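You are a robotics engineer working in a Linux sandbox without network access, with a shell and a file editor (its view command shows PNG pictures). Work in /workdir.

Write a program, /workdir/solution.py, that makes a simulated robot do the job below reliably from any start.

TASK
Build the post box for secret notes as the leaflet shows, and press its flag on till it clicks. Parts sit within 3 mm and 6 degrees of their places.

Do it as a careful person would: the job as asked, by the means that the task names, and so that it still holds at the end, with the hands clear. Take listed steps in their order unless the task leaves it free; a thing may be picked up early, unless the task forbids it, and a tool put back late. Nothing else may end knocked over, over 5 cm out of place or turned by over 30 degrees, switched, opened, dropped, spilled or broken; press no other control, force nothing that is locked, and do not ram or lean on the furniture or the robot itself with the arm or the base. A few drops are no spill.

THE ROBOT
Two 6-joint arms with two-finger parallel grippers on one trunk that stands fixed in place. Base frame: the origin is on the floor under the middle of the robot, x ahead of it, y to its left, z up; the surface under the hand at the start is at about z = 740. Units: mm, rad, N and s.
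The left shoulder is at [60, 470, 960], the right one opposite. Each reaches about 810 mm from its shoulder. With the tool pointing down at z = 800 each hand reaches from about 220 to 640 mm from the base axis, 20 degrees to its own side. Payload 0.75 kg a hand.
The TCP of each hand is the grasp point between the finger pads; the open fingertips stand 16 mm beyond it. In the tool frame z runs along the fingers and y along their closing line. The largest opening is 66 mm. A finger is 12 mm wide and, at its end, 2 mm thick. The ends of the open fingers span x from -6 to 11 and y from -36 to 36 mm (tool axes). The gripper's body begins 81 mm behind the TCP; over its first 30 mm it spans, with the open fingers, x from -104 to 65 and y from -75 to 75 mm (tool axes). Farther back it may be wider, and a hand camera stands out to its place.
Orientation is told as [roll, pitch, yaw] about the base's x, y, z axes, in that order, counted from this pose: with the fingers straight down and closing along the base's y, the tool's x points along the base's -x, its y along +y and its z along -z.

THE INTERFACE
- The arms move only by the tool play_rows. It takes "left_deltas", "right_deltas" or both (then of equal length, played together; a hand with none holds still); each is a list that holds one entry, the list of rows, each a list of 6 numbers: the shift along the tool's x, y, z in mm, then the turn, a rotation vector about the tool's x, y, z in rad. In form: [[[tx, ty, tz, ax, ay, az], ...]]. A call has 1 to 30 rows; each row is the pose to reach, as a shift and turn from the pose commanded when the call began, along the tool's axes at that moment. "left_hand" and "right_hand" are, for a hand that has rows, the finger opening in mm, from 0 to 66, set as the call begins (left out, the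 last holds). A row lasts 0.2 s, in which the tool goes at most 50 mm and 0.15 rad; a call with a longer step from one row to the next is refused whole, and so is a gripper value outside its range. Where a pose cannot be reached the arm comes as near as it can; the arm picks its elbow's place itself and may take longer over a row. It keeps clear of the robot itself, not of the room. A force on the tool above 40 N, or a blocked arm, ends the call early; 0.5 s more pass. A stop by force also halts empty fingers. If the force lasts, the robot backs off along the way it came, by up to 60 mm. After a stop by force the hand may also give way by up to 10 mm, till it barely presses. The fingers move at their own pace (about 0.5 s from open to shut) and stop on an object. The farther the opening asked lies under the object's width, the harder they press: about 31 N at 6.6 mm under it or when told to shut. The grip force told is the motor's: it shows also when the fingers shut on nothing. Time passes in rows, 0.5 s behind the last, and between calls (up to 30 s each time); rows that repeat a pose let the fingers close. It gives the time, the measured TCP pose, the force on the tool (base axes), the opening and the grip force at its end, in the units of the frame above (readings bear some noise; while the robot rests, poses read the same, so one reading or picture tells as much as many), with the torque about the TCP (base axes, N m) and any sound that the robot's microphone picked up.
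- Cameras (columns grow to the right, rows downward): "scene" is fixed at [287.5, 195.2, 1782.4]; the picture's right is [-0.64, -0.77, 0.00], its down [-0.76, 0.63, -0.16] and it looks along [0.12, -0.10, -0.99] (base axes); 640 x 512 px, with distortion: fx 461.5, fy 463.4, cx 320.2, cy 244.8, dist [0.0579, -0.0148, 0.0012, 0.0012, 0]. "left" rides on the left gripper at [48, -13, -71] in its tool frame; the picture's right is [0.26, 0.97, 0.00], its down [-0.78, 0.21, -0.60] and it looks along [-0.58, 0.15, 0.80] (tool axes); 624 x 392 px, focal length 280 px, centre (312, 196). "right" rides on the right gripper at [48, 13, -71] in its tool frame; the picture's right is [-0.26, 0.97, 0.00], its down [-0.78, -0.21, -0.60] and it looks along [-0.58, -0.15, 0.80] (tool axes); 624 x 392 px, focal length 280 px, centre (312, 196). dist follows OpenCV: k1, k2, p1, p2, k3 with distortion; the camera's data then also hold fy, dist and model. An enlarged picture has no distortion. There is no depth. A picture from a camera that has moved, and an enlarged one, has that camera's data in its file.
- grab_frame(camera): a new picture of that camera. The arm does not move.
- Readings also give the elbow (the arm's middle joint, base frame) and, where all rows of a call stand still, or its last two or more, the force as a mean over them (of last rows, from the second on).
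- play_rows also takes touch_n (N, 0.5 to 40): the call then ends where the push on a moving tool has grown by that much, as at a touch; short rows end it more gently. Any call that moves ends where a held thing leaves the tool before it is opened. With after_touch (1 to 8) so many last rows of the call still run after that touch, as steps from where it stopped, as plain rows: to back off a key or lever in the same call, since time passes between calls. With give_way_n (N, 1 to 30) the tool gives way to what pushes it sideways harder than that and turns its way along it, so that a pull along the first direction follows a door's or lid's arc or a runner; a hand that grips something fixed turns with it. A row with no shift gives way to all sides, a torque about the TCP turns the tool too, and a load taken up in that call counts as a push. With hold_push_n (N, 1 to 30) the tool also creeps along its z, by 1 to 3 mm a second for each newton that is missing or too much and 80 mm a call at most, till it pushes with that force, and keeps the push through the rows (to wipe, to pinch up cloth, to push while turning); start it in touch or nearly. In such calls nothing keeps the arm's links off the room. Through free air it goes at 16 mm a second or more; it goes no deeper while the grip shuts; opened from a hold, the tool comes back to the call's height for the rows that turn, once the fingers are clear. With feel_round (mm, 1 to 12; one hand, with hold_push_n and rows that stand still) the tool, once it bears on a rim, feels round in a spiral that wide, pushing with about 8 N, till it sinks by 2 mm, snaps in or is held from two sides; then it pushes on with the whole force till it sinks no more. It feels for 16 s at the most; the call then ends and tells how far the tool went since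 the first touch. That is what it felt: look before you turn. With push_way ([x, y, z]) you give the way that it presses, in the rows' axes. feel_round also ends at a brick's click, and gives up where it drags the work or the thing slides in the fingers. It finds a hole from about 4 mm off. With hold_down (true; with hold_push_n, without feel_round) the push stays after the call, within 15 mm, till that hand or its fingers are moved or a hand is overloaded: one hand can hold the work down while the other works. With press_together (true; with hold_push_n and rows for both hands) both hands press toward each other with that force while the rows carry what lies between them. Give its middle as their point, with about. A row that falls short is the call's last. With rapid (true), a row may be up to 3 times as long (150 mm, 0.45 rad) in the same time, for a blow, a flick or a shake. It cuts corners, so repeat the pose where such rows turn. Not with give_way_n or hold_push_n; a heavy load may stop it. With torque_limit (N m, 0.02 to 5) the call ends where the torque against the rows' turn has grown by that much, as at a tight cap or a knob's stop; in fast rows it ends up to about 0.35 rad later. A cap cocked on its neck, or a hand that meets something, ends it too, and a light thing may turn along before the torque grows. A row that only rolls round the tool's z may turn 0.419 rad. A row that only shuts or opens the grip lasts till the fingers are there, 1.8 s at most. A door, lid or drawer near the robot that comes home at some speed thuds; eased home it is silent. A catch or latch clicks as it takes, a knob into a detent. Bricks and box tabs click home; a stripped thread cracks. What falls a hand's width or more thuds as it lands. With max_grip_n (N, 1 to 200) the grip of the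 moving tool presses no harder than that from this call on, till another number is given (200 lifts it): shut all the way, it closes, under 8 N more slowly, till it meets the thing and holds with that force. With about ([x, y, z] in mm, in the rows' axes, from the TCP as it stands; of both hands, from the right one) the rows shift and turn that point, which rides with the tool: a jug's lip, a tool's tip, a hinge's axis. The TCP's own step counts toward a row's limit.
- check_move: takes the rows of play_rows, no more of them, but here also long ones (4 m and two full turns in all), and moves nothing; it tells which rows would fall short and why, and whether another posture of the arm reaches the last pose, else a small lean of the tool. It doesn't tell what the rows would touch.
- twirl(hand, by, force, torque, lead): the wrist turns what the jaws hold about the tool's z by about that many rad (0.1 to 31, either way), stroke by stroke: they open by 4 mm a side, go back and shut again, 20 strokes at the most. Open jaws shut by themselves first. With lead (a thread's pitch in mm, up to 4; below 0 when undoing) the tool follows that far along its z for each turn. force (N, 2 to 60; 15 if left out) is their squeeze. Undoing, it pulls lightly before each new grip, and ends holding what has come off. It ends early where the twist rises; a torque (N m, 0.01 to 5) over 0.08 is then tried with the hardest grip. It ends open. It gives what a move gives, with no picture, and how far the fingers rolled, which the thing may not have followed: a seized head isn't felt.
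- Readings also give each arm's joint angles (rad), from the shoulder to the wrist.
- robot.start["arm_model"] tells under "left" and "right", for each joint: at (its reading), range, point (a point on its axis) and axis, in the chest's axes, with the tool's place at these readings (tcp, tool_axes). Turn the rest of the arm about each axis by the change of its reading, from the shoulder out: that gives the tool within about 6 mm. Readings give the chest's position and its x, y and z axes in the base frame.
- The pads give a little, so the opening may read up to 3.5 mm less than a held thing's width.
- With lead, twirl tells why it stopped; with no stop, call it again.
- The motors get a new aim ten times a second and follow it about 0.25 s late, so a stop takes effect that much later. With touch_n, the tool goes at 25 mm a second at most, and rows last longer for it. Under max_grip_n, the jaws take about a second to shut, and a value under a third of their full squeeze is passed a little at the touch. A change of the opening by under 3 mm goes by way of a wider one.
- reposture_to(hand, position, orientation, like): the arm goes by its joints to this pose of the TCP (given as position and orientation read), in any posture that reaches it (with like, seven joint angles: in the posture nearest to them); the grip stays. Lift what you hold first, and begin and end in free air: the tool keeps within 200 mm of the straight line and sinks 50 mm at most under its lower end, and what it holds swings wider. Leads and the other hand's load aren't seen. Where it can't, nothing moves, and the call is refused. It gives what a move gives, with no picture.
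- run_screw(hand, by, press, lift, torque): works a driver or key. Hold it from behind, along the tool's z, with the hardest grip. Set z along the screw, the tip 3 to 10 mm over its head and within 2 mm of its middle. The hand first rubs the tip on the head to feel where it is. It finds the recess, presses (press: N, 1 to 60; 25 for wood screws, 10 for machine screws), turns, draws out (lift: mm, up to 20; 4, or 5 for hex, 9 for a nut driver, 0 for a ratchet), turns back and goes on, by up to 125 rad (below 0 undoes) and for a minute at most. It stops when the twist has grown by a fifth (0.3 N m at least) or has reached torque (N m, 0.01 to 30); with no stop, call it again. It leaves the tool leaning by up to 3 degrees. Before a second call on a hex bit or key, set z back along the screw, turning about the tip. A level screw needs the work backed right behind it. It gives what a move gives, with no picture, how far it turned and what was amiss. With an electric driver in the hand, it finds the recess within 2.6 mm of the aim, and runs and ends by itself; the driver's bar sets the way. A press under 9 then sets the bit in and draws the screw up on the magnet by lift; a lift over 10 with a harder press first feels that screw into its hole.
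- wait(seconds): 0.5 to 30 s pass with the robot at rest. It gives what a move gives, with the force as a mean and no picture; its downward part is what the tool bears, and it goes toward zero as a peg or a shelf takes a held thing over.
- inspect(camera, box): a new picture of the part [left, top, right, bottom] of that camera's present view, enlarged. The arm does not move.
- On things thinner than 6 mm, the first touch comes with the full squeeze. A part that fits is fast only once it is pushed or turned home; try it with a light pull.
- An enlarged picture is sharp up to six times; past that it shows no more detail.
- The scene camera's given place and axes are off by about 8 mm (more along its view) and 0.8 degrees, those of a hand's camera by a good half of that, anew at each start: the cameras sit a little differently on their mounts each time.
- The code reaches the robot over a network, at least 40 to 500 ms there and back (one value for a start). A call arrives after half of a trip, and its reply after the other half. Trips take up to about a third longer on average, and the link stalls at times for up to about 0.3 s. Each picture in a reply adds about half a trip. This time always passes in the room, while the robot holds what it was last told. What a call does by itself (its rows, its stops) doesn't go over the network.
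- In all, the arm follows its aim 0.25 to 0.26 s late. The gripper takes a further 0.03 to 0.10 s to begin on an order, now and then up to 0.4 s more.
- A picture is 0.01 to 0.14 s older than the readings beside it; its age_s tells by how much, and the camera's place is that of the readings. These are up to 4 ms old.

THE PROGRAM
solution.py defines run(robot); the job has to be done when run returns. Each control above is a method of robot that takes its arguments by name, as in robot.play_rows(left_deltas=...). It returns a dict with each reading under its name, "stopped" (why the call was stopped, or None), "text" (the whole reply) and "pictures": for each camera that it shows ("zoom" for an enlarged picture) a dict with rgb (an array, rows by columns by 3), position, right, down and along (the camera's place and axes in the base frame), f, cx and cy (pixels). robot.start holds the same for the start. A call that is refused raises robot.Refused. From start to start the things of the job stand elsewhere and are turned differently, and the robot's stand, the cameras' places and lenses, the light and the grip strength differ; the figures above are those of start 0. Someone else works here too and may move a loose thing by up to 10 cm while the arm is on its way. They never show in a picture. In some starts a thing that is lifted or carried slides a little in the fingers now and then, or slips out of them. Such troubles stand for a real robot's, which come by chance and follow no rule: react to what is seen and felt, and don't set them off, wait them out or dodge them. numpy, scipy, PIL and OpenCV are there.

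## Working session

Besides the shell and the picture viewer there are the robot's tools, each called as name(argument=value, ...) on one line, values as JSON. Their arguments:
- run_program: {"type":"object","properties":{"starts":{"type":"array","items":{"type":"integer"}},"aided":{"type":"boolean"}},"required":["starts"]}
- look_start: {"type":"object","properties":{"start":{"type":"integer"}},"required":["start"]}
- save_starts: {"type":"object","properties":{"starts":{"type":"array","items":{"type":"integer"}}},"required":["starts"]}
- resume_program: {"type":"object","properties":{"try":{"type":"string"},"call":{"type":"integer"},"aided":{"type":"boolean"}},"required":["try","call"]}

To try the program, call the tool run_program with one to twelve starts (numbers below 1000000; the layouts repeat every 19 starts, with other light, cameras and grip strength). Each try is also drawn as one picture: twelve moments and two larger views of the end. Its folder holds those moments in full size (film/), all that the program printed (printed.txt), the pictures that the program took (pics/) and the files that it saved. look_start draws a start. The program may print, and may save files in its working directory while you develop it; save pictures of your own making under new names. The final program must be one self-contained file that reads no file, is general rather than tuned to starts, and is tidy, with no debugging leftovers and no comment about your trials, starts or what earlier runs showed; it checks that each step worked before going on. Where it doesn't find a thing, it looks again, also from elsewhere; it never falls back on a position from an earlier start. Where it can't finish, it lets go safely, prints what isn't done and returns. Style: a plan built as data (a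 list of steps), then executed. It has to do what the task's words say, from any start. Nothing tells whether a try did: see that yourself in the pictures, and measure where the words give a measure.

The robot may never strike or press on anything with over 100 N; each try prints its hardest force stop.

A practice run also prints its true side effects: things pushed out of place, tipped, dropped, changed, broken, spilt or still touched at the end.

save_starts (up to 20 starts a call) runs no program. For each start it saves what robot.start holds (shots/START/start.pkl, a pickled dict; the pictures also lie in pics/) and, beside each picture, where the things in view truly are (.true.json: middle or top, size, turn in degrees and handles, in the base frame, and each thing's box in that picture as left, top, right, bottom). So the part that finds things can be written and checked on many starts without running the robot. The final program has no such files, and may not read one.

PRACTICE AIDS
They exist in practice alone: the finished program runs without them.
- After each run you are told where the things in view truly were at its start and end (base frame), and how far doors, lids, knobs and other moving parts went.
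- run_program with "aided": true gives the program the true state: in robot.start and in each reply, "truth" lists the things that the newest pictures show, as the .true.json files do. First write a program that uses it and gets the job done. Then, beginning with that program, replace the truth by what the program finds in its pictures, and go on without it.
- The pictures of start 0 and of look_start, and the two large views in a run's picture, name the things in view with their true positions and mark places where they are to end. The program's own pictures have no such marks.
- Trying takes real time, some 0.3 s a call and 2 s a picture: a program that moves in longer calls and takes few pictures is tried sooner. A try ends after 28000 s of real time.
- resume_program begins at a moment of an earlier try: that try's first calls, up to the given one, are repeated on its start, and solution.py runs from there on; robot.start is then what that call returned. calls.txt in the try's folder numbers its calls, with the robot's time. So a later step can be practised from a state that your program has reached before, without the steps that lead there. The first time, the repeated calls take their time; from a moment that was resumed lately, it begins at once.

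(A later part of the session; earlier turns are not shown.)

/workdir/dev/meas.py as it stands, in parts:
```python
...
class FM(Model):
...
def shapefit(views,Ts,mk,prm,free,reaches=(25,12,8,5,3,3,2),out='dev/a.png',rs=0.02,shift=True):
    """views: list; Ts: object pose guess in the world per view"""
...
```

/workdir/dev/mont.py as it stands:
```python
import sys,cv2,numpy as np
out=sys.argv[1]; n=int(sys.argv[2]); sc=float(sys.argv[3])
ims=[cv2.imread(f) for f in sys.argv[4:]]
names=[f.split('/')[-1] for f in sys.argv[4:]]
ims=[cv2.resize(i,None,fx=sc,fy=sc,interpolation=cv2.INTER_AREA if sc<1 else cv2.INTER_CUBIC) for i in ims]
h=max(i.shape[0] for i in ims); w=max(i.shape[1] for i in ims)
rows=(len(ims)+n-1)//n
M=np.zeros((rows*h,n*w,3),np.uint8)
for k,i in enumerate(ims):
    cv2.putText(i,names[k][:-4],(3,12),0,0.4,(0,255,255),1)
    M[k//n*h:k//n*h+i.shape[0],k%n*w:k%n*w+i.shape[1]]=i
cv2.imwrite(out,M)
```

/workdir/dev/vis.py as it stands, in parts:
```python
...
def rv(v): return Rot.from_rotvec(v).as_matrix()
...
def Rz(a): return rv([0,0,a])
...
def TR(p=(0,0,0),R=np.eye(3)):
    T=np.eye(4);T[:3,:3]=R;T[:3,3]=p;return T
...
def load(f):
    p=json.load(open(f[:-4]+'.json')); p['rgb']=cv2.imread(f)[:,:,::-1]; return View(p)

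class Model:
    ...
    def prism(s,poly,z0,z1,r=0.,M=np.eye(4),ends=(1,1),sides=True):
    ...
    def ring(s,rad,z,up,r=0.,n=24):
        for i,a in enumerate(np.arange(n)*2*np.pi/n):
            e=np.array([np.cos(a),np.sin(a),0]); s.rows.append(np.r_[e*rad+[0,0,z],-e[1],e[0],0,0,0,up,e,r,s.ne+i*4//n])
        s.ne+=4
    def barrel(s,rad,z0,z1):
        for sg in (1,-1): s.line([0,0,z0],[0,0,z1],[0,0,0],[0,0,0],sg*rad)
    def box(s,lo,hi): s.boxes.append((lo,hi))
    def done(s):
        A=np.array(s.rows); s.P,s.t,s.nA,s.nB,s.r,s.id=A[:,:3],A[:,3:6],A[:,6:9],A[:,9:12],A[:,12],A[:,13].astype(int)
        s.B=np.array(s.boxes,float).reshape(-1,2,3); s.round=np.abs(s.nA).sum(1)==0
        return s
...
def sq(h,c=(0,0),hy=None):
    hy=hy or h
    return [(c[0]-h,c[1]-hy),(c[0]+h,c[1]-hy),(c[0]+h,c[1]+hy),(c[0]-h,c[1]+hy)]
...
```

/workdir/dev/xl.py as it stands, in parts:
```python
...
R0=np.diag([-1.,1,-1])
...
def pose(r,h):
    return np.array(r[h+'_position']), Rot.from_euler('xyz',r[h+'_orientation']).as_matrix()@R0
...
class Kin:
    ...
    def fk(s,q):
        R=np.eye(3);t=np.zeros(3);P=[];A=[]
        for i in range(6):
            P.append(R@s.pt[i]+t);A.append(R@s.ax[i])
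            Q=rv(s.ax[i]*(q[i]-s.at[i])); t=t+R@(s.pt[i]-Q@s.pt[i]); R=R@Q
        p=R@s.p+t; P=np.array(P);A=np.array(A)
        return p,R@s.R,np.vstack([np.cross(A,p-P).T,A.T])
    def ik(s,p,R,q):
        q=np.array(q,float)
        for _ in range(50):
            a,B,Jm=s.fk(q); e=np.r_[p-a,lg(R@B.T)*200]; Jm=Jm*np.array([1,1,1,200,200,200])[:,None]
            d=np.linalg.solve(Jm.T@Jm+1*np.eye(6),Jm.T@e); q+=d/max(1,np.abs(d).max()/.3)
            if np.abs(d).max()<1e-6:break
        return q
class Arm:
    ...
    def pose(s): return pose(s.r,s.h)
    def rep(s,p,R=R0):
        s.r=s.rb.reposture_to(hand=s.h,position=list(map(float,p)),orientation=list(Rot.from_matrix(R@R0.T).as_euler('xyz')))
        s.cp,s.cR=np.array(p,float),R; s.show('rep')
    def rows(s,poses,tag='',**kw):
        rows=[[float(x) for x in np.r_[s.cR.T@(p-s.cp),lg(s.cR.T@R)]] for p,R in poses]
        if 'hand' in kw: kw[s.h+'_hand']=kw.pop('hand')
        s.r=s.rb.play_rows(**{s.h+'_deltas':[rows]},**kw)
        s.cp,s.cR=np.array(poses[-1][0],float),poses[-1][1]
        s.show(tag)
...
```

```bash
cd /workdir; cat runs/008*/log.txt | cut -c1-170 | tail -42;  python3 dev/mont.py dev/a.png 3 .8 $(ls runs/008*/pics/*.png | grep -v /000_)
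```

```text
  1.7 rep r [ 300. -400. 1050.] e [ 0.8  1.9 -3.7] dq [ 8 17 -2 -2  3 11] F [2.6, 1.0, 2.3] w 66.2 
  3.1 rep l [ 400.  250. 1000.] e [ -0.1  -1.5 -11.1] dq [ 3 29 -5 -1  7  7] F [3.2, -3.0, 0.2] w 66.1 
  6.5  l [488.6 227.  838.4] e [-7.5  1.4 -9.3] dq [ 4 11 18  2  1  5] F [-3.5, 1.9, -0.1] w 66.1 
  8.2  l [488.6 227.2 781.3] e [-2.4  0.4 -3.7] dq [2 7 1 1 4 3] F [0.4, -0.7, 1.4] w 66.1 
  9.2  l [490.9 227.1 784.3] e [-6.8  1.5 -7.7] dq [ 2  9 14  1  2  4] F [-3.9, 1.6, 0.7] w 66.1 
 10.3  l [494.5 225.4 788.1] e [-7.2  2.2 -8.5] dq [ 3  9 15  1  1  2] F [-4.7, 2.3, 0.5] w 66.1 
 12.3  l [494.5 225.4 788.1] e [-6.   2.4 -7.9] dq [ 2  9 12  1  0 -1] F [-2.5, 0.4, 3.0] w 21.2 
 15.1  l [494.5 225.4 938.1] e [ -7.3   2.  -23.4] dq [ 2 30 31  3 -9 -6] F [-0.4, -0.3, -3.0] w 21.2 
[{'name': 'post box roof', 'centre': [486.0, 228.0, 899.0], 'size': [116.0, 116.0, 50.0], 'yaw': 159.0, 'tilt': 2, 'foot_top_z': [873.0, 926.0]}]
 19.4  l [ 400.   50. 1000.] e [ 0.8  2.1 -7.7] dq [ -7   8   6 -11  -5   1] F [1.9, -1.2, 1.2] w 21.2 
[{'name': 'post box roof', 'centre': [393.0, 34.0, 997.0], 'size': [116.0, 116.0, 50.0], 'yaw': 179.0, 'tilt': 108, 'foot_top_z': [931.0, 1062.0]}]
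 22.3  l [ 400.   50. 1000.] e [ -0.6   3.3 -25. ] dq [-6 37 17  0  4 -3] F [0.2, -0.5, -2.9] w 21.2 
 24.9  l [494.5 225.4 888.1] e [-5.1  0.  -9.8] dq [ 3 16  7  6  7 10] F [-5.1, 1.4, -0.4] w 21.2 
 27.8  l [494.5 225.4 788.1] e [-4.4  1.4 -5.4] dq [ 2  4 14 -1 -6  0] F [0.0, 0.3, 1.1] w 21.2 
 29.6  l [494.5 225.4 788.1] e [-5.5  2.1 -6.5] dq [ 2  6 14 -1 -2  0] F [-2.0, 0.0, 1.4] w 65.8 
 32.0  l [ 400.  350. 1000.] e [ 1.2 -5.7 -9.6] dq [13 34 -9 -1  0 13] F [3.1, -2.0, 0.0] w 65.8 
[{'name': 'post box roof', 'centre': [489.0, 226.0, 765.0], 'size': [116.0, 116.0, 50.0], 'yaw': 159.0, 'tilt': 0, 'foot_top_z': [740.0, 790.0]}]
 37.9  r [292.7 -71.9 879.1] e [-1.1 -5.8 -6.2] dq [-2  5 14 -2  2 10] F [-2.0, -4.3, -0.4] w 40.0 
 40.6  r [ 300. -300. 1000.] e [ 1.8  3.1 -4.8] dq [  5  27 -13  -1   4  -8] F [3.4, 2.1, 0.5] w 40.0 
 45.9  r [379.7 -46.9 818.8] e [-2.1 -7.1 -9.1] dq [-6  5 23  1 -6 -4] F [-3.2, -5.2, 0.9] w 24.1 
 47.3  r [379.4 -46.8 783.8] e [-0.3 -5.2 -4.9] dq [-5  3 14 -1 -3  1] F [0.1, -0.2, 1.2] w 24.1 
 48.4  r [379.9 -42.7 787.9] e [-2.2 -9.4 -9.5] dq [-7  2 28 -1 -7 -2] F [-3.0, -4.6, 0.4] w 24.1 
 49.4  r [381.1 -38.9 791.5] e [-3.  -9.3 -9.3] dq [-5  1 29  0 -5 -4] F [-4.7, -4.8, 0.5] w 24.1 
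 50.8  r [379.3 -46.7 765.8] e [0.1 0.3 7.5] dq [ -1 -10  -7   1  20  -1] F [-2.8, -4.5, 20.1] w 22.8 
 51.9  r [379.  -46.8 759.9] e [ 0.5  0.7 13.4] dq [ -1 -23  -8   3  28  -4] F [-5.4, -6.9, 24.0] w 22.1 
 53.7  r [379.  -46.8 759.9] e [ 1.3  3.3 13.6] dq [  1 -23  -8   3  18  -4] F [-4.1, -5.2, 24.2] w 0.0 
 56.0  r [384.  -61.8 759.9] e [-4.3 17.3 13.8] dq [ 24 -15 -23   7  -2  11] F [1.1, 6.6, 16.0] w 0.0 
[{'name': 'post box base', 'centre': [426.0, 11.0, 756.0], 'size': [124.0, 124.0, 20.0], 'yaw': 178.0, 'tilt': 6, 'foot_top_z': [739.0, 772.0]}]
 58.0  r [389.  -76.8 759.9] e [-4.1  0.8 -6. ] dq [  6  16 -10   1   9   2] F [1.8, 3.0, 3.9] w 0.0 
[{'name': 'post box base', 'centre': [426.0, 12.0, 750.0], 'size': [124.0, 124.0, 20.0], 'yaw': 178.0, 'tilt': 0, 'foot_top_z': [740.0, 760.0]}]
 60.0  r [394.  -91.8 759.9] e [-10.3  10.9  -5.6] dq [ 28  17 -12   6  -3  10] F [1.8, 7.3, 4.0] w 0.0 
[{'name': 'post box base', 'centre': [426.0, 12.0, 750.0], 'size': [124.0, 124.0, 20.0], 'yaw': 178.0, 'tilt': 0, 'foot_top_z': [740.0, 760.0]}]
 61.7  r [394.  -91.8 759.9] e [-11.1  10.9  -5.5] dq [ 28  15 -11   8  -5  10] F [0.1, 7.7, 3.7] w 23.5 
 64.3  r [394.  -91.8 909.9] e [ -4.4  -4.1 -23.9] dq [ 4 38 18 -6 -7 11] F [0.5, -1.1, -2.3] w 24.0 
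[{'name': 'post box base', 'centre': [426.0, 12.0, 750.0], 'size': [124.0, 124.0, 20.0], 'yaw': 178.0, 'tilt': 0, 'foot_top_z': [740.0, 760.0]}]
```

View /workdir/dev/a.png

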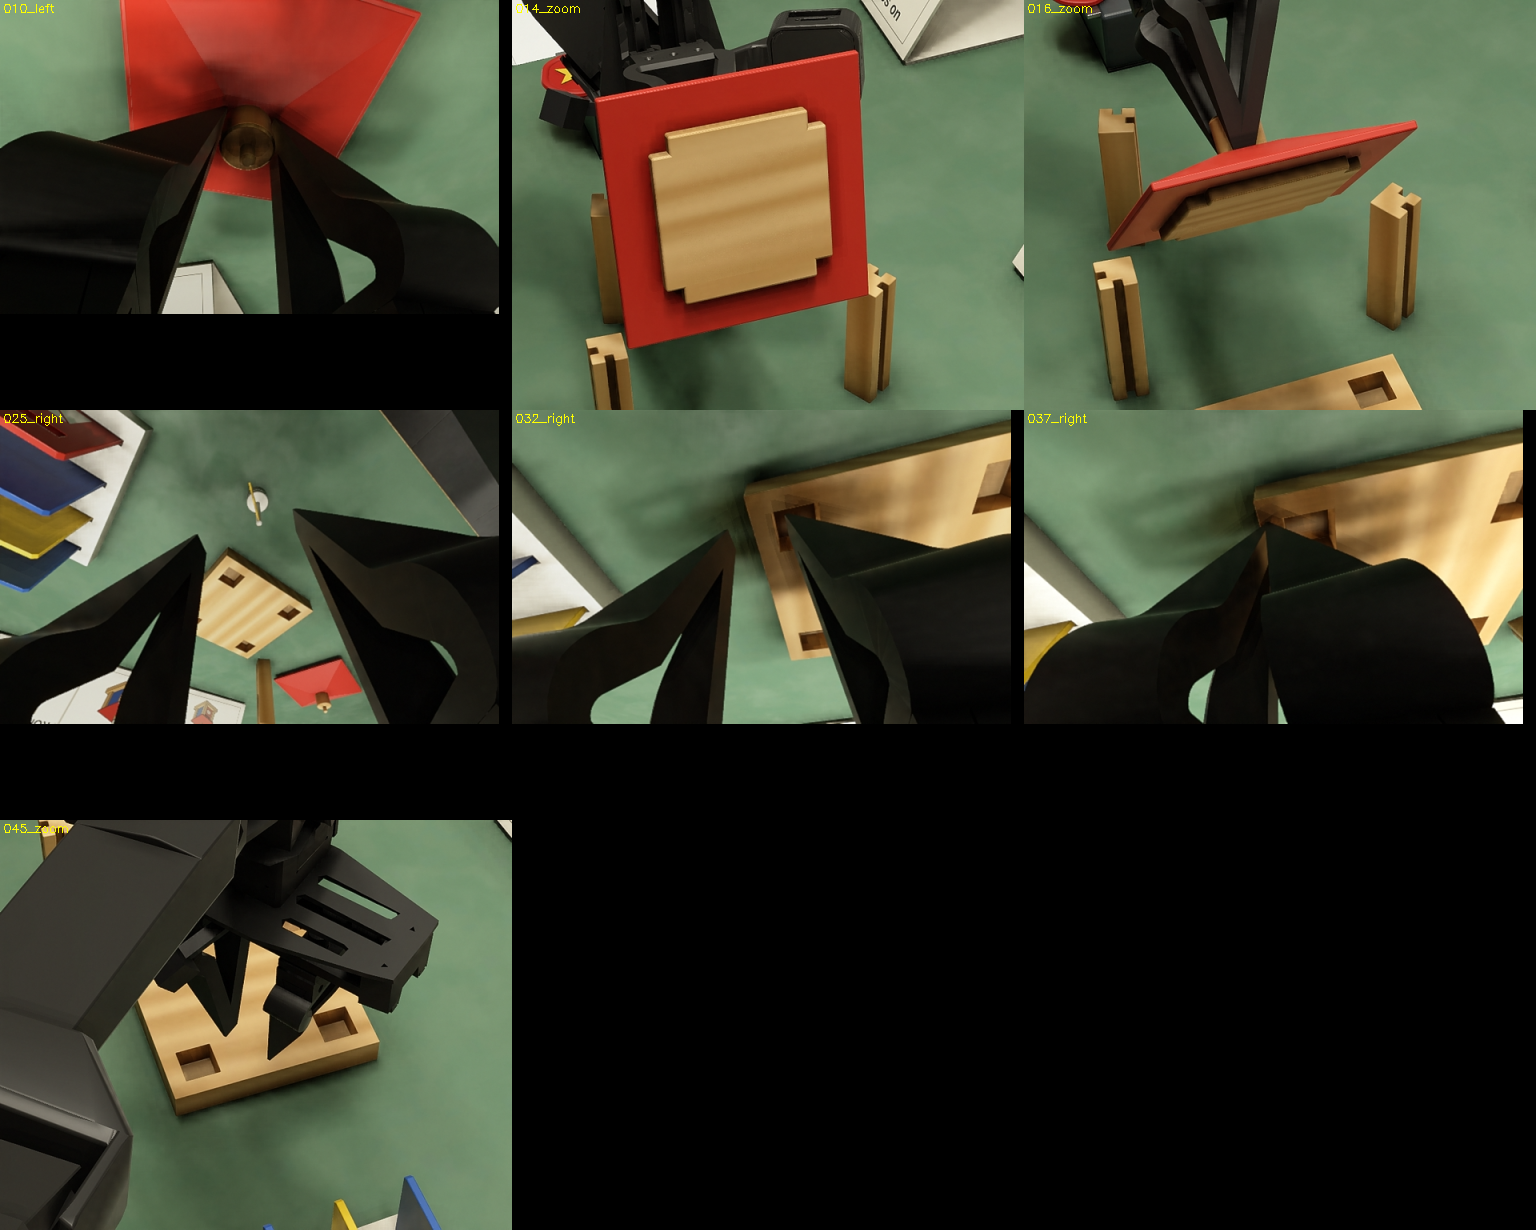

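```bash
cd /workdir; cat > solution.py <<'E'
import sys; sys.path.insert(0,'/workdir/dev')
sys.stdout=open('log.txt','w',buffering=1)
from xl import *
def run(robot):
    a=Arm(robot,'right'); T=np.array([400,-100,900.]); a.rep(T)
    q0=a.k.ik(T,R0,a.q()); seq=[]; c=np.zeros(6)
    def st(c,tag,n=1):
        a.rows([a.k.fk(q0+c/1000)[:2]]*n); seq.append((tag,a.r['clock'],c.copy(),(a.k.ik(*a.pose(),a.q())-q0)*1000,a.pose()[0]))
    for sg,n in ((1,16),(-1,32),(1,16)):
        for i in range(n):
            c=c+sg*np.array([1,2,2,1,1,1.]); st(c,'ramp')
    for i in range(8): st(c,'hold',5)
    for sg in (1,-1):
      for amp in (6,10,14,18):
        a.rows([a.k.fk(q0+(c+sg*np.array([0,0,0,amp,amp,0]))/1000)[:2],a.k.fk(q0+c/1000)[:2]]); seq.append(('pulse%d'%(sg*amp),a.r['clock'],c.copy(),(a.k.ik(*a.pose(),a.q())-q0)*1000,a.pose()[0]))
    for k in range(4):
        n=16; ph=(-1)**k
        a.rows([a.k.fk(q0+(c+ph*np.array([14,28,28,14,14,14])*(-1)**i*(1-i/n))/1000)[:2] for i in range(n+1)]); seq.append(('dith',a.r['clock'],c.copy(),(a.k.ik(*a.pose(),a.q())-q0)*1000,a.pose()[0]))
    pickle.dump(seq,open('seq.pkl','wb'))
E
cat > dev/p.py <<'E'
import pickle,sys,numpy as np,cv2
np.set_printoptions(precision=1,suppress=True,linewidth=200)
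seq=pickle.load(open(sys.argv[1],'rb'))
im=np.full((700,1200,3),255,np.uint8)
for j in range(6):
    ox,oy=200+400*(j%3),175+350*(j//3); s=4.5 if j in(1,2) else 9
    q=np.array([x[3][j] for x in seq[:72]]);c=np.array([x[2][j] for x in seq[:72]]); q=q-q.mean()
    pts=np.c_[ox+c*s,oy-q*s].astype(np.int32); cv2.polylines(im,[pts],False,(200,0,0),1)
    for p in pts: cv2.circle(im,tuple(map(int,p)),2,(0,0,255),-1)
    cv2.putText(im,'j%d'%j,(ox-180,oy-150),0,.6,(0,0,0))
cv2.imwrite('dev/a.png',im)
for x in seq[62:]: print(x[0],x[1],x[3],x[4])
E
```

```text
(no output)
```

run_program(starts=[6], aided=true)

```text
start 6: the program crashed; ended at 77 s after 82 calls; force stops 0; side effects: none; picture: runs/009_start6/film.png
truly, at the start (base frame, mm): post box base middle [423.0, 9.0, 750.0], turned 179.0 degrees; grooved post middle [280.0, 26.0, 785.0], turned -100.0 degrees; grooved post middle [384.0, 227.0, 785.0], turned -19.0 degrees; grooved post middle [504.0, 114.0, 785.0], turned -60.0 degrees; grooved post middle [349.0, 117.0, 785.0], turned 174.0 degrees; slotted wall middle [328.0, -205.0, 783.0], turned -90.0 degrees; plywood wall middle [404.0, -205.0, 783.0], turned -90.0 degrees; plywood wall middle [366.0, -205.0, 783.0], turned -90.0 degrees; plywood wall middle [442.0, -205.0, 783.0], turned -90.0 degrees; post box roof middle [488.0, 228.0, 765.0], turned 158.0 degrees; flag middle [297.0, -68.0, 769.0], turned 143.0 degrees; stick-on wax seal middle [412.0, 405.0, 787.0], turned -90.0 degrees
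truly, at the end (base frame, mm): post box base middle [423.0, 9.0, 750.0], turned 179.0 degrees; grooved post middle [280.0, 26.0, 785.0], turned -100.0 degrees; grooved post middle [384.0, 227.0, 785.0], turned -19.0 degrees; grooved post middle [504.0, 114.0, 785.0], turned -60.0 degrees; grooved post middle [349.0, 117.0, 785.0], turned 174.0 degrees; slotted wall middle [328.0, -205.0, 783.0], turned -90.0 degrees; plywood wall middle [404.0, -205.0, 783.0], turned -90.0 degrees; plywood wall middle [366.0, -205.0, 783.0], turned -90.0 degrees; plywood wall middle [442.0, -205.0, 783.0], turned -90.0 degrees; post box roof middle [488.0, 228.0, 765.0], turned 158.0 degrees; flag middle [297.0, -68.0, 769.0], turned 143.0 degrees; leaflet middle [745.0, -26.0, 873.0], turned -85.0 degrees; note bundle middle [395.0, -445.0, 748.0], turned -6.0 degrees; stick-on wax seal middle [412.0, 405.0, 787.0], turned -90.0 degrees
Traceback (most recent call last):
  File "solution.py", line 18, in run
    a.rows([a.k.fk(q0+(c+ph*np.array([14,28,28,14,14,14])*(-1)**i*(1-i/n))/1000)[:2] for i in range(n+1)]); seq.append(('dith',a.r['clock'],c.copy(),(a.k.ik(*a.pose(),a.q())-q0)*1000,a.pose()[0]))
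    ~~~~~~^^^^^^^^^^^^^^^^^^^^^^^^^^^^^^^^^^^^^^^^^^^^^^^^^^^^^^^^^^^^^^^^^^^^^^^^^^^^^^^^^^^^^^^^^^^^^^^^
  File "/workdir/dev/xl.py", line 43, in rows
    s.r=s.rb.play_rows(**{s.h+'_deltas':[rows]},**kw)
        ~~~~~~~~~~~~~~^^^^^^^^^^^^^^^^^^^^^^^^^^^^^^^
Refused: row 2 steps farther than a row can; nothing moved
```

```bash
cd /workdir; python3 dev/p.py runs/009*/seq.pkl
```

```text
Traceback (most recent call last):
  File "/workdir/dev/p.py", line 3, in <module>
    seq=pickle.load(open(sys.argv[1],'rb'))
                    ~~~~^^^^^^^^^^^^^^^^^^
FileNotFoundError: [Errno 2] No such file or directory: 'runs/009*/seq.pkl'
```

View /workdir/dev/a.png

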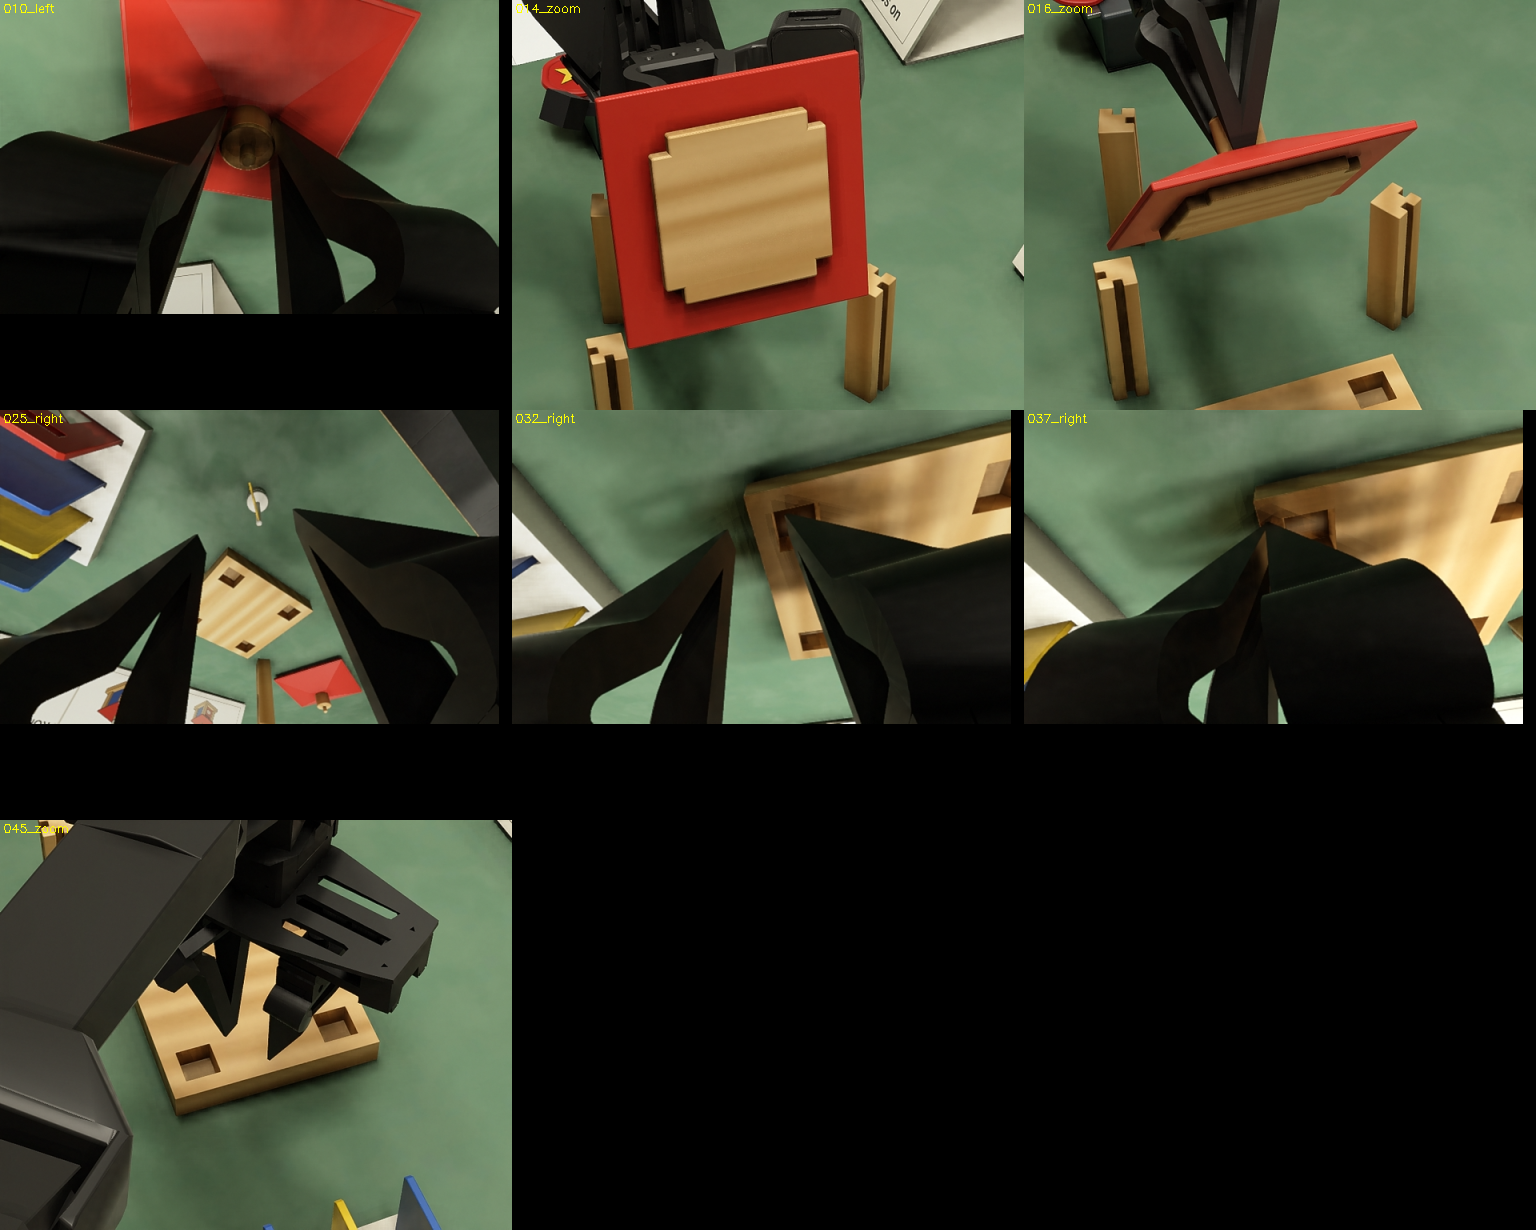

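```bash
cd /workdir; sed -i 's/np.array(\[14,28,28,14,14,14\])/np.array([12,22,-22,14,14,14])/' solution.py; rm dev/a.png
```

```text
(no output)
```

run_program(starts=[6], aided=true)

```text
start 6: the program ran to its end; ended at 93 s after 85 calls; force stops 0; side effects: none; picture: runs/010_start6/film.png
truly, at the start (base frame, mm): post box base middle [423.0, 9.0, 750.0], turned 179.0 degrees; grooved post middle [280.0, 26.0, 785.0], turned -100.0 degrees; grooved post middle [384.0, 227.0, 785.0], turned -19.0 degrees; grooved post middle [504.0, 114.0, 785.0], turned -60.0 degrees; grooved post middle [349.0, 117.0, 785.0], turned 174.0 degrees; slotted wall middle [328.0, -205.0, 783.0], turned -90.0 degrees; plywood wall middle [404.0, -205.0, 783.0], turned -90.0 degrees; plywood wall middle [366.0, -205.0, 783.0], turned -90.0 degrees; plywood wall middle [442.0, -205.0, 783.0], turned -90.0 degrees; post box roof middle [488.0, 228.0, 765.0], turned 158.0 degrees; flag middle [297.0, -68.0, 769.0], turned 143.0 degrees; stick-on wax seal middle [412.0, 405.0, 787.0], turned -90.0 degrees
truly, at the end (base frame, mm): post box base middle [423.0, 9.0, 750.0], turned 179.0 degrees; grooved post middle [280.0, 26.0, 785.0], turned -100.0 degrees; grooved post middle [384.0, 227.0, 785.0], turned -19.0 degrees; grooved post middle [504.0, 114.0, 785.0], turned -60.0 degrees; grooved post middle [349.0, 117.0, 785.0], turned 174.0 degrees; slotted wall middle [328.0, -205.0, 783.0], turned -90.0 degrees; plywood wall middle [404.0, -205.0, 783.0], turned -90.0 degrees; plywood wall middle [366.0, -205.0, 783.0], turned -90.0 degrees; plywood wall middle [442.0, -205.0, 783.0], turned -90.0 degrees; post box roof middle [488.0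, 228.0, 765.0], turned 158.0 degrees; flag middle [297.0, -68.0, 769.0], turned 143.0 degrees; leaflet middle [745.0, -26.0, 873.0], turned -85.0 degrees; note bundle middle [395.0, -445.0, 748.0], turned -6.0 degrees; stick-on wax seal middle [412.0, 405.0, 787.0], turned -90.0 degrees
```

```bash
cd /workdir; python3 dev/p.py runs/010*/seq.pkl
```

```text
ramp 54.6 [-8.7  9.5  5.  -0.1  1.8 -5.7] [ 401.6 -104.7  893.8]
ramp 55.4 [-8.1  9.2  6.  -0.2 -1.6 -5.1] [ 401.7 -104.2  893.7]
hold 57.0 [-7.8 11.2  4.1 -0.2 -1.8 -4.8] [ 401.9 -103.8  893.2]
hold 58.7 [-7.6 11.   5.4 -0.2 -3.  -4.5] [ 401.7 -103.8  892.9]
hold 60.3 [-7.2  9.9  8.6 -0.2 -4.9 -4.2] [ 401.3 -104.   892.6]
hold 62.0 [-7.  11.7  6.4 -0.1 -1.8 -4. ] [ 401.1 -104.   892.3]
hold 63.6 [-6.7 11.4  7.6 -0.1 -2.7 -3.7] [ 400.9 -104.   892.1]
hold 65.2 [-6.9 11.9  7.5 -0.1 -3.1 -3.9] [ 401.  -104.   891.9]
hold 66.9 [-6.7 11.8  8.2 -0.1 -3.8 -3.7] [ 400.9 -104.   891.7]
hold 68.5 [-6.2 13.1  6.7 -0.7 -1.4 -2.1] [ 400.7 -104.   891.5]
pulse6 69.6 [-6.3 11.4 10.   4.5 -1.1 -4.6] [ 399.4 -104.   891.4]
pulse10 70.6 [-6.  11.6 10.2  4.5 -1.4 -2.4] [ 399.3 -103.9  891.3]
pulse14 71.7 [-5.3 12.3  8.6  3.3  3.7 -1.4] [ 398.8 -104.3  891.4]
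pulse18 72.7 [-4.6 13.   8.7  2.4 -0.6 -2.4] [ 399.2 -103.6  891. ]
pulse-6 73.7 [-4.2 12.3 10.   0.8 -2.4 -1.5] [ 399.3 -103.6  891. ]
pulse-10 74.9 [-4.3 11.9 10.3 -2.1 -2.3 -0.8] [ 399.7 -104.1  891.1]
pulse-14 75.9 [-4.3 11.9 10.2 -2.2 -5.1 -0.8] [ 400.1 -103.7  891.1]
pulse-18 77.0 [-3.9 11.8 10.8 -3.6 -4.   0. ] [ 399.9 -104.   891. ]
dith 81.0 [-1.2 20.   4.5 -2.6 -1.   1.4] [ 399.2 -102.5  888.7]
dith 85.1 [-0.  18.7 10.4 -1.5  3.5  1.1] [ 396.9 -103.8  887.7]
dith 89.1 [-0.9 20.5  6.8 -0.2  1.   1. ] [ 398.  -102.9  887.8]
dith 93.2 [-0.2 22.3  5.3 -0.4 -2.1 -2.2] [ 398.4 -102.   887.3]
```

View /workdir/dev/a.png

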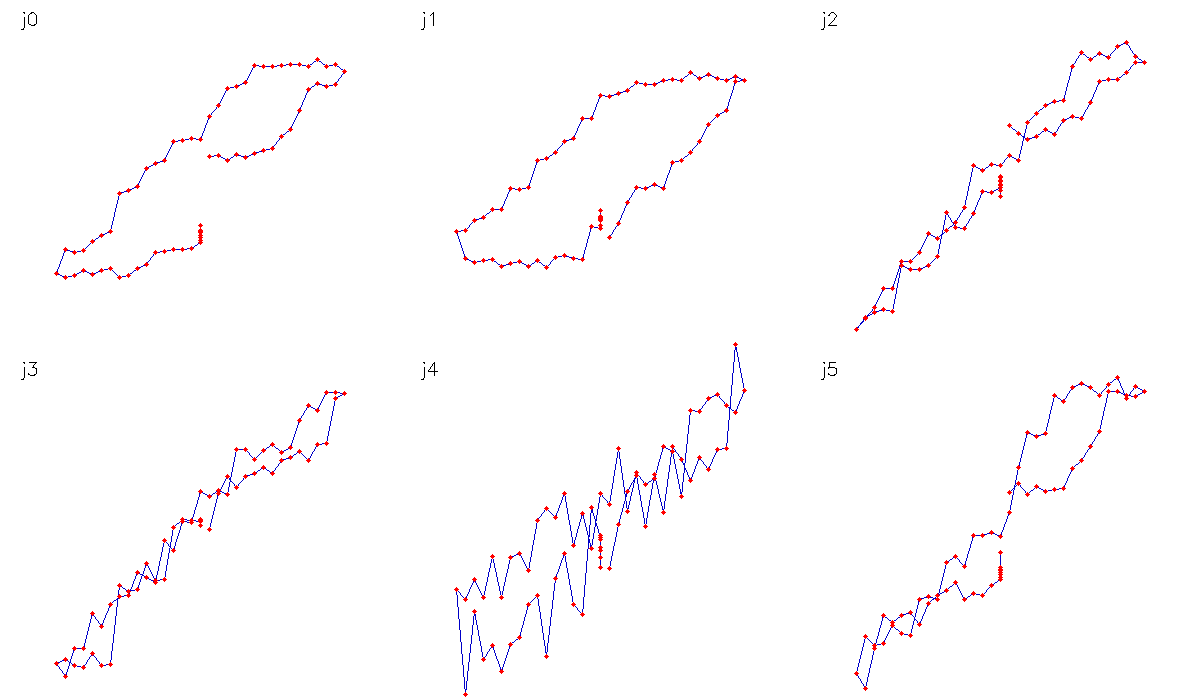

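```bash
cd /workdir; cat > dev/meas2.py <<'E'
import sys; sys.path.insert(0,'/workdir/dev')
from meas import *
def roof(h=58,hp=6,t=4,rk=11,zt=22,zk=42,rp=3,H=50,a=39,b=31.5,r=.8):
    m=FM(); m.prism(sq(h),hp,hp+t,r); m.box([-h,-h,hp],[h,h,hp+t])
    m.prism([(-b,-a),(b,-a),(b,-b),(a,-b),(a,b),(b,b),(b,a),(-b,a),(-b,b),(-a,b),(-a,-b),(-b,-b)],0,hp,r,ends=(1,0))
    m.box([-a,-b,0],[a,b,hp]);m.box([-b,-a,0],[b,a,hp])
    m.ring(rk,zk,1,r); m.barrel(rk,zt,zk); m.ring(rk,zt,-1,0); m.barrel(rp,zk+1,H-1); m.ring(rp,H,1,r,12); m.box([-rk*.7,-rk*.7,zt],[rk*.7,rk*.7,zk])
    return m.done()
def flag(rb=9,hb=14,rp=2,H=59,L=26,z1=56,z0=42,zt=49,r=.8):
    m=FM(); m.ring(rb,hb,1,r); m.ring(rb,0,-1,r); m.barrel(rb,1,hb-1); m.barrel(rp,hb+1,H-2); m.ring(rp,H,1,r,12); m.box([-rb*.7,-rb*.7,0],[rb*.7,rb*.7,hb])
    m.prism([(rp,z0),(L,zt),(rp,z1)],-.5,.5,0,TR(R=np.array([[0,0,1],[1,0,0],[0,1,0.]])),sides=False)
    return m.done()
def wall(m,x,z,w=36.5,H=75,c=2,t=2,r=.6):
    m.prism([(-w+c,0),(w-c,0),(w,c),(w,H-c),(w-c,H),(-w+c,H),(-w,H-c),(-w,c)],-t,t,r,TR([x,0,z],np.array([[0,0,1],[1,0,0],[0,1,0.]])),sides=False); m.box([x-t,-w,z],[x+t,w,z+H])
def rack(hx=77,hy=47,H=16,c=2,r=.6,t=2):
    m=FM(); m.prism(sq(hx,hy=hy),0,H,0); m.box([-hx,-hy,0],[hx,hy,H])
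    for x in (-57,-19,19,57): wall(m,x,6,c=c,r=r,t=t)
    return m.done()
if __name__=='__main__':
    D='runs/003_start6/pics/'
    import inspect
    df=lambda f:{k:v.default for k,v in inspect.signature(f).parameters.items()}
    shapefit([load(D+'011_zoom.png')],[TR([488,228,740],Rz(np.radians(158)))],roof,df(roof),['t','rk','zt','zk','rp'],out='dev/a.png',rs=.01)
    shapefit([load(D+'013_zoom.png')],[TR([385,-205,740])],rack,df(rack),['hx','hy','H','c'],out='dev/b.png')
    Rf=Rz(np.radians(143))
    shapefit([load(D+'014_zoom.png')],[TR(np.array([297,-68,740])-Rf@[0,8.5,0],Rf)],flag,df(flag),['hb','rp','z1','z0','zt'],out='dev/c.png',rs=.01)
    v=load('runs/008_start6/pics/014_zoom.png'); v.T=np.eye(4)
    K=np.array([[v.f,0,v.c[0]],[0,v.f,v.c[1]],[0,0,1]])
    _,r,t=cv2.solvePnP(np.array([[-58,58,6],[58,58,6],[58,-58,6],[-58,-58,6.]])*[1,-1,1],(np.array([[600,101],[856,55],[867,293],[630,347.]])-[512,0])/.8,K,None,flags=cv2.SOLVEPNP_IPPE)
    shapefit([v],[TR(t.ravel(),rv(r.ravel()))],roof,df(roof),['t','a','b','hp'],out='dev/d.png',shift=False,rs=1)
E
python3 dev/meas2.py;  python3 dev/mont.py dev/e.png 2 1 dev/a.png dev/b.png dev/c.png dev/d.png
```

```text
{'h': 58.0, 'hp': 6.0, 't': 3.69, 'rk': 10.95, 'zt': 23.76, 'zk': 40.38, 'rp': 2.97, 'H': 50.0, 'a': 39.0, 'b': 31.5, 'r': 0.8} med 0.22 [np.float64(6.2999999999999545)]
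{'hx': 74.98, 'hy': 47.94, 'H': 17.26, 'c': 3.01, 'r': 0.6, 't': 2.0} med 0.17 [np.float64(12.399999999999977)]
{'rb': 9.0, 'hb': 15.5, 'rp': 1.95, 'H': 59.0, 'L': 26.0, 'z1': 58.7, 'z0': 40.1, 'zt': 49.64, 'r': 0.8} med 0.23 [np.float64(15.599999999999909)]
{'h': 58.0, 'hp': 7.05, 't': 0.37, 'rk': 11.0, 'zt': 22.0, 'zk': 42.0, 'rp': 3.0, 'H': 50.0, 'a': 38.87, 'b': 30.95, 'r': 0.8} med 0.23 [np.float64(-21.199999999999932)]
```

View /workdir/dev/e.png

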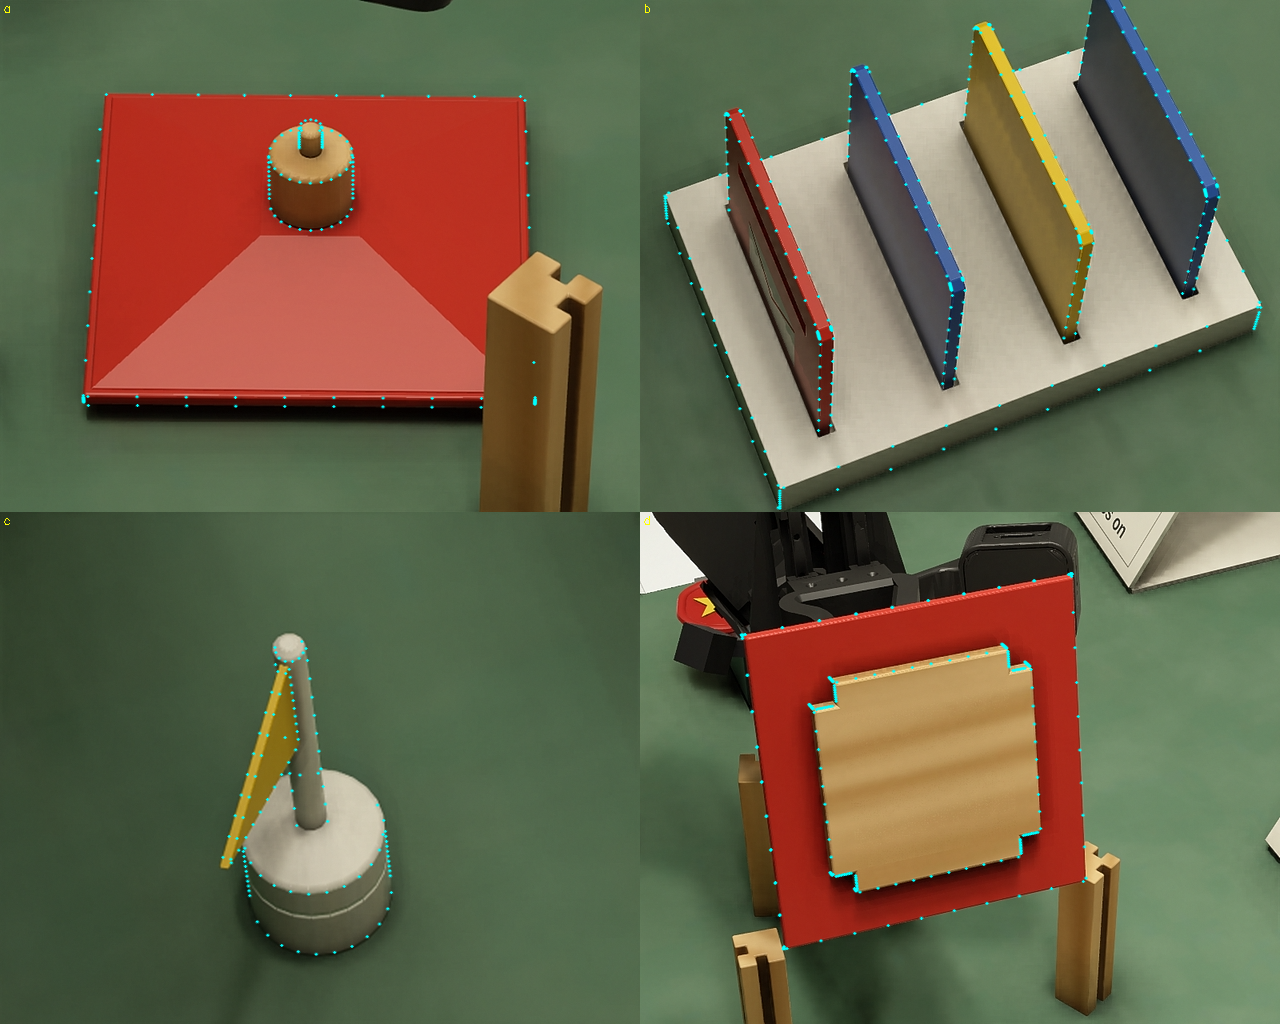

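```bash
cd /workdir; cat > dev/col.py <<'E'
import sys; sys.path.insert(0,'/workdir/dev')
from vis import *
import pickle
np.set_printoptions(precision=2,suppress=True,linewidth=200)
rows={}
for s in range(19):
    d=pickle.load(open(f'shots/{s}/start.pkl','rb'))
    for c,p in d['pictures'].items():
        im=p['rgb'].astype(float); L=np.log(im+8); A=L[...,0]-L[...,1]; B=L[...,2]-L[...,1]
        g=(A<-.1)&(B<-.08)&(im[...,1]>50)
        w=(im.min(2)>150)&(np.abs(A)<.15)&(np.abs(B)<.25)
        fin=im[330:390,20:100].reshape(-1,3) if c!='scene' else im[:1,0]
        rows.setdefault(c,[]).append([np.median(A[g]),np.median(B[g]),np.median(im[g][:,1]),np.percentile(A[g],98),np.median(A[w]),np.median(B[w]),np.median(im[w][:,1]),*np.median(fin,0)])
for c,r in rows.items(): print(c,'\n',np.min(r,0),'\n',np.median(r,0),'\n',np.max(r,0))
ims=[]
for s in (0,5,9):
  for c in ('left','right'):
    im=pickle.load(open(f'shots/{s}/start.pkl','rb'))['pictures'][c]['rgb'][90:250,170:460,::-1]
    ims.append(cv2.resize((255*(im/255.)**.5).astype(np.uint8),None,fx=2,fy=2,interpolation=cv2.INTER_CUBIC))
cv2.imwrite('dev/a.png',np.vstack([np.hstack(ims[i:i+2]) for i in (0,2,4)]))
E
python3 dev/col.py
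```

```text
scene 
 [ -0.26  -0.26 108.    -0.17  -0.03  -0.09 180.    11.     9.     8.  ] 
 [ -0.2   -0.2  132.    -0.14   0.02  -0.06 219.   162.   163.   148.  ] 
 [ -0.13  -0.13 169.    -0.1    0.05  -0.01 240.   236.   242.   233.  ]
right 
 [ -0.27  -0.36  97.    -0.2   -0.02  -0.13 195.    13.    13.     8.  ] 
 [ -0.22  -0.21 138.    -0.15   0.01  -0.06 227.   177.   152.   141.  ] 
 [ -0.1   -0.13 171.    -0.1    0.14  -0.01 254.   249.   237.   226.  ]
left 
 [ -0.31  -0.27 109.    -0.24  -0.07  -0.09 210.     3.     2.     2.  ] 
 [ -0.21  -0.22 132.    -0.15   0.01  -0.06 223.     5.     5.     4.  ] 
 [ -0.13  -0.13 159.    -0.1    0.05   0.   255.    33.    30.    23.  ]
```

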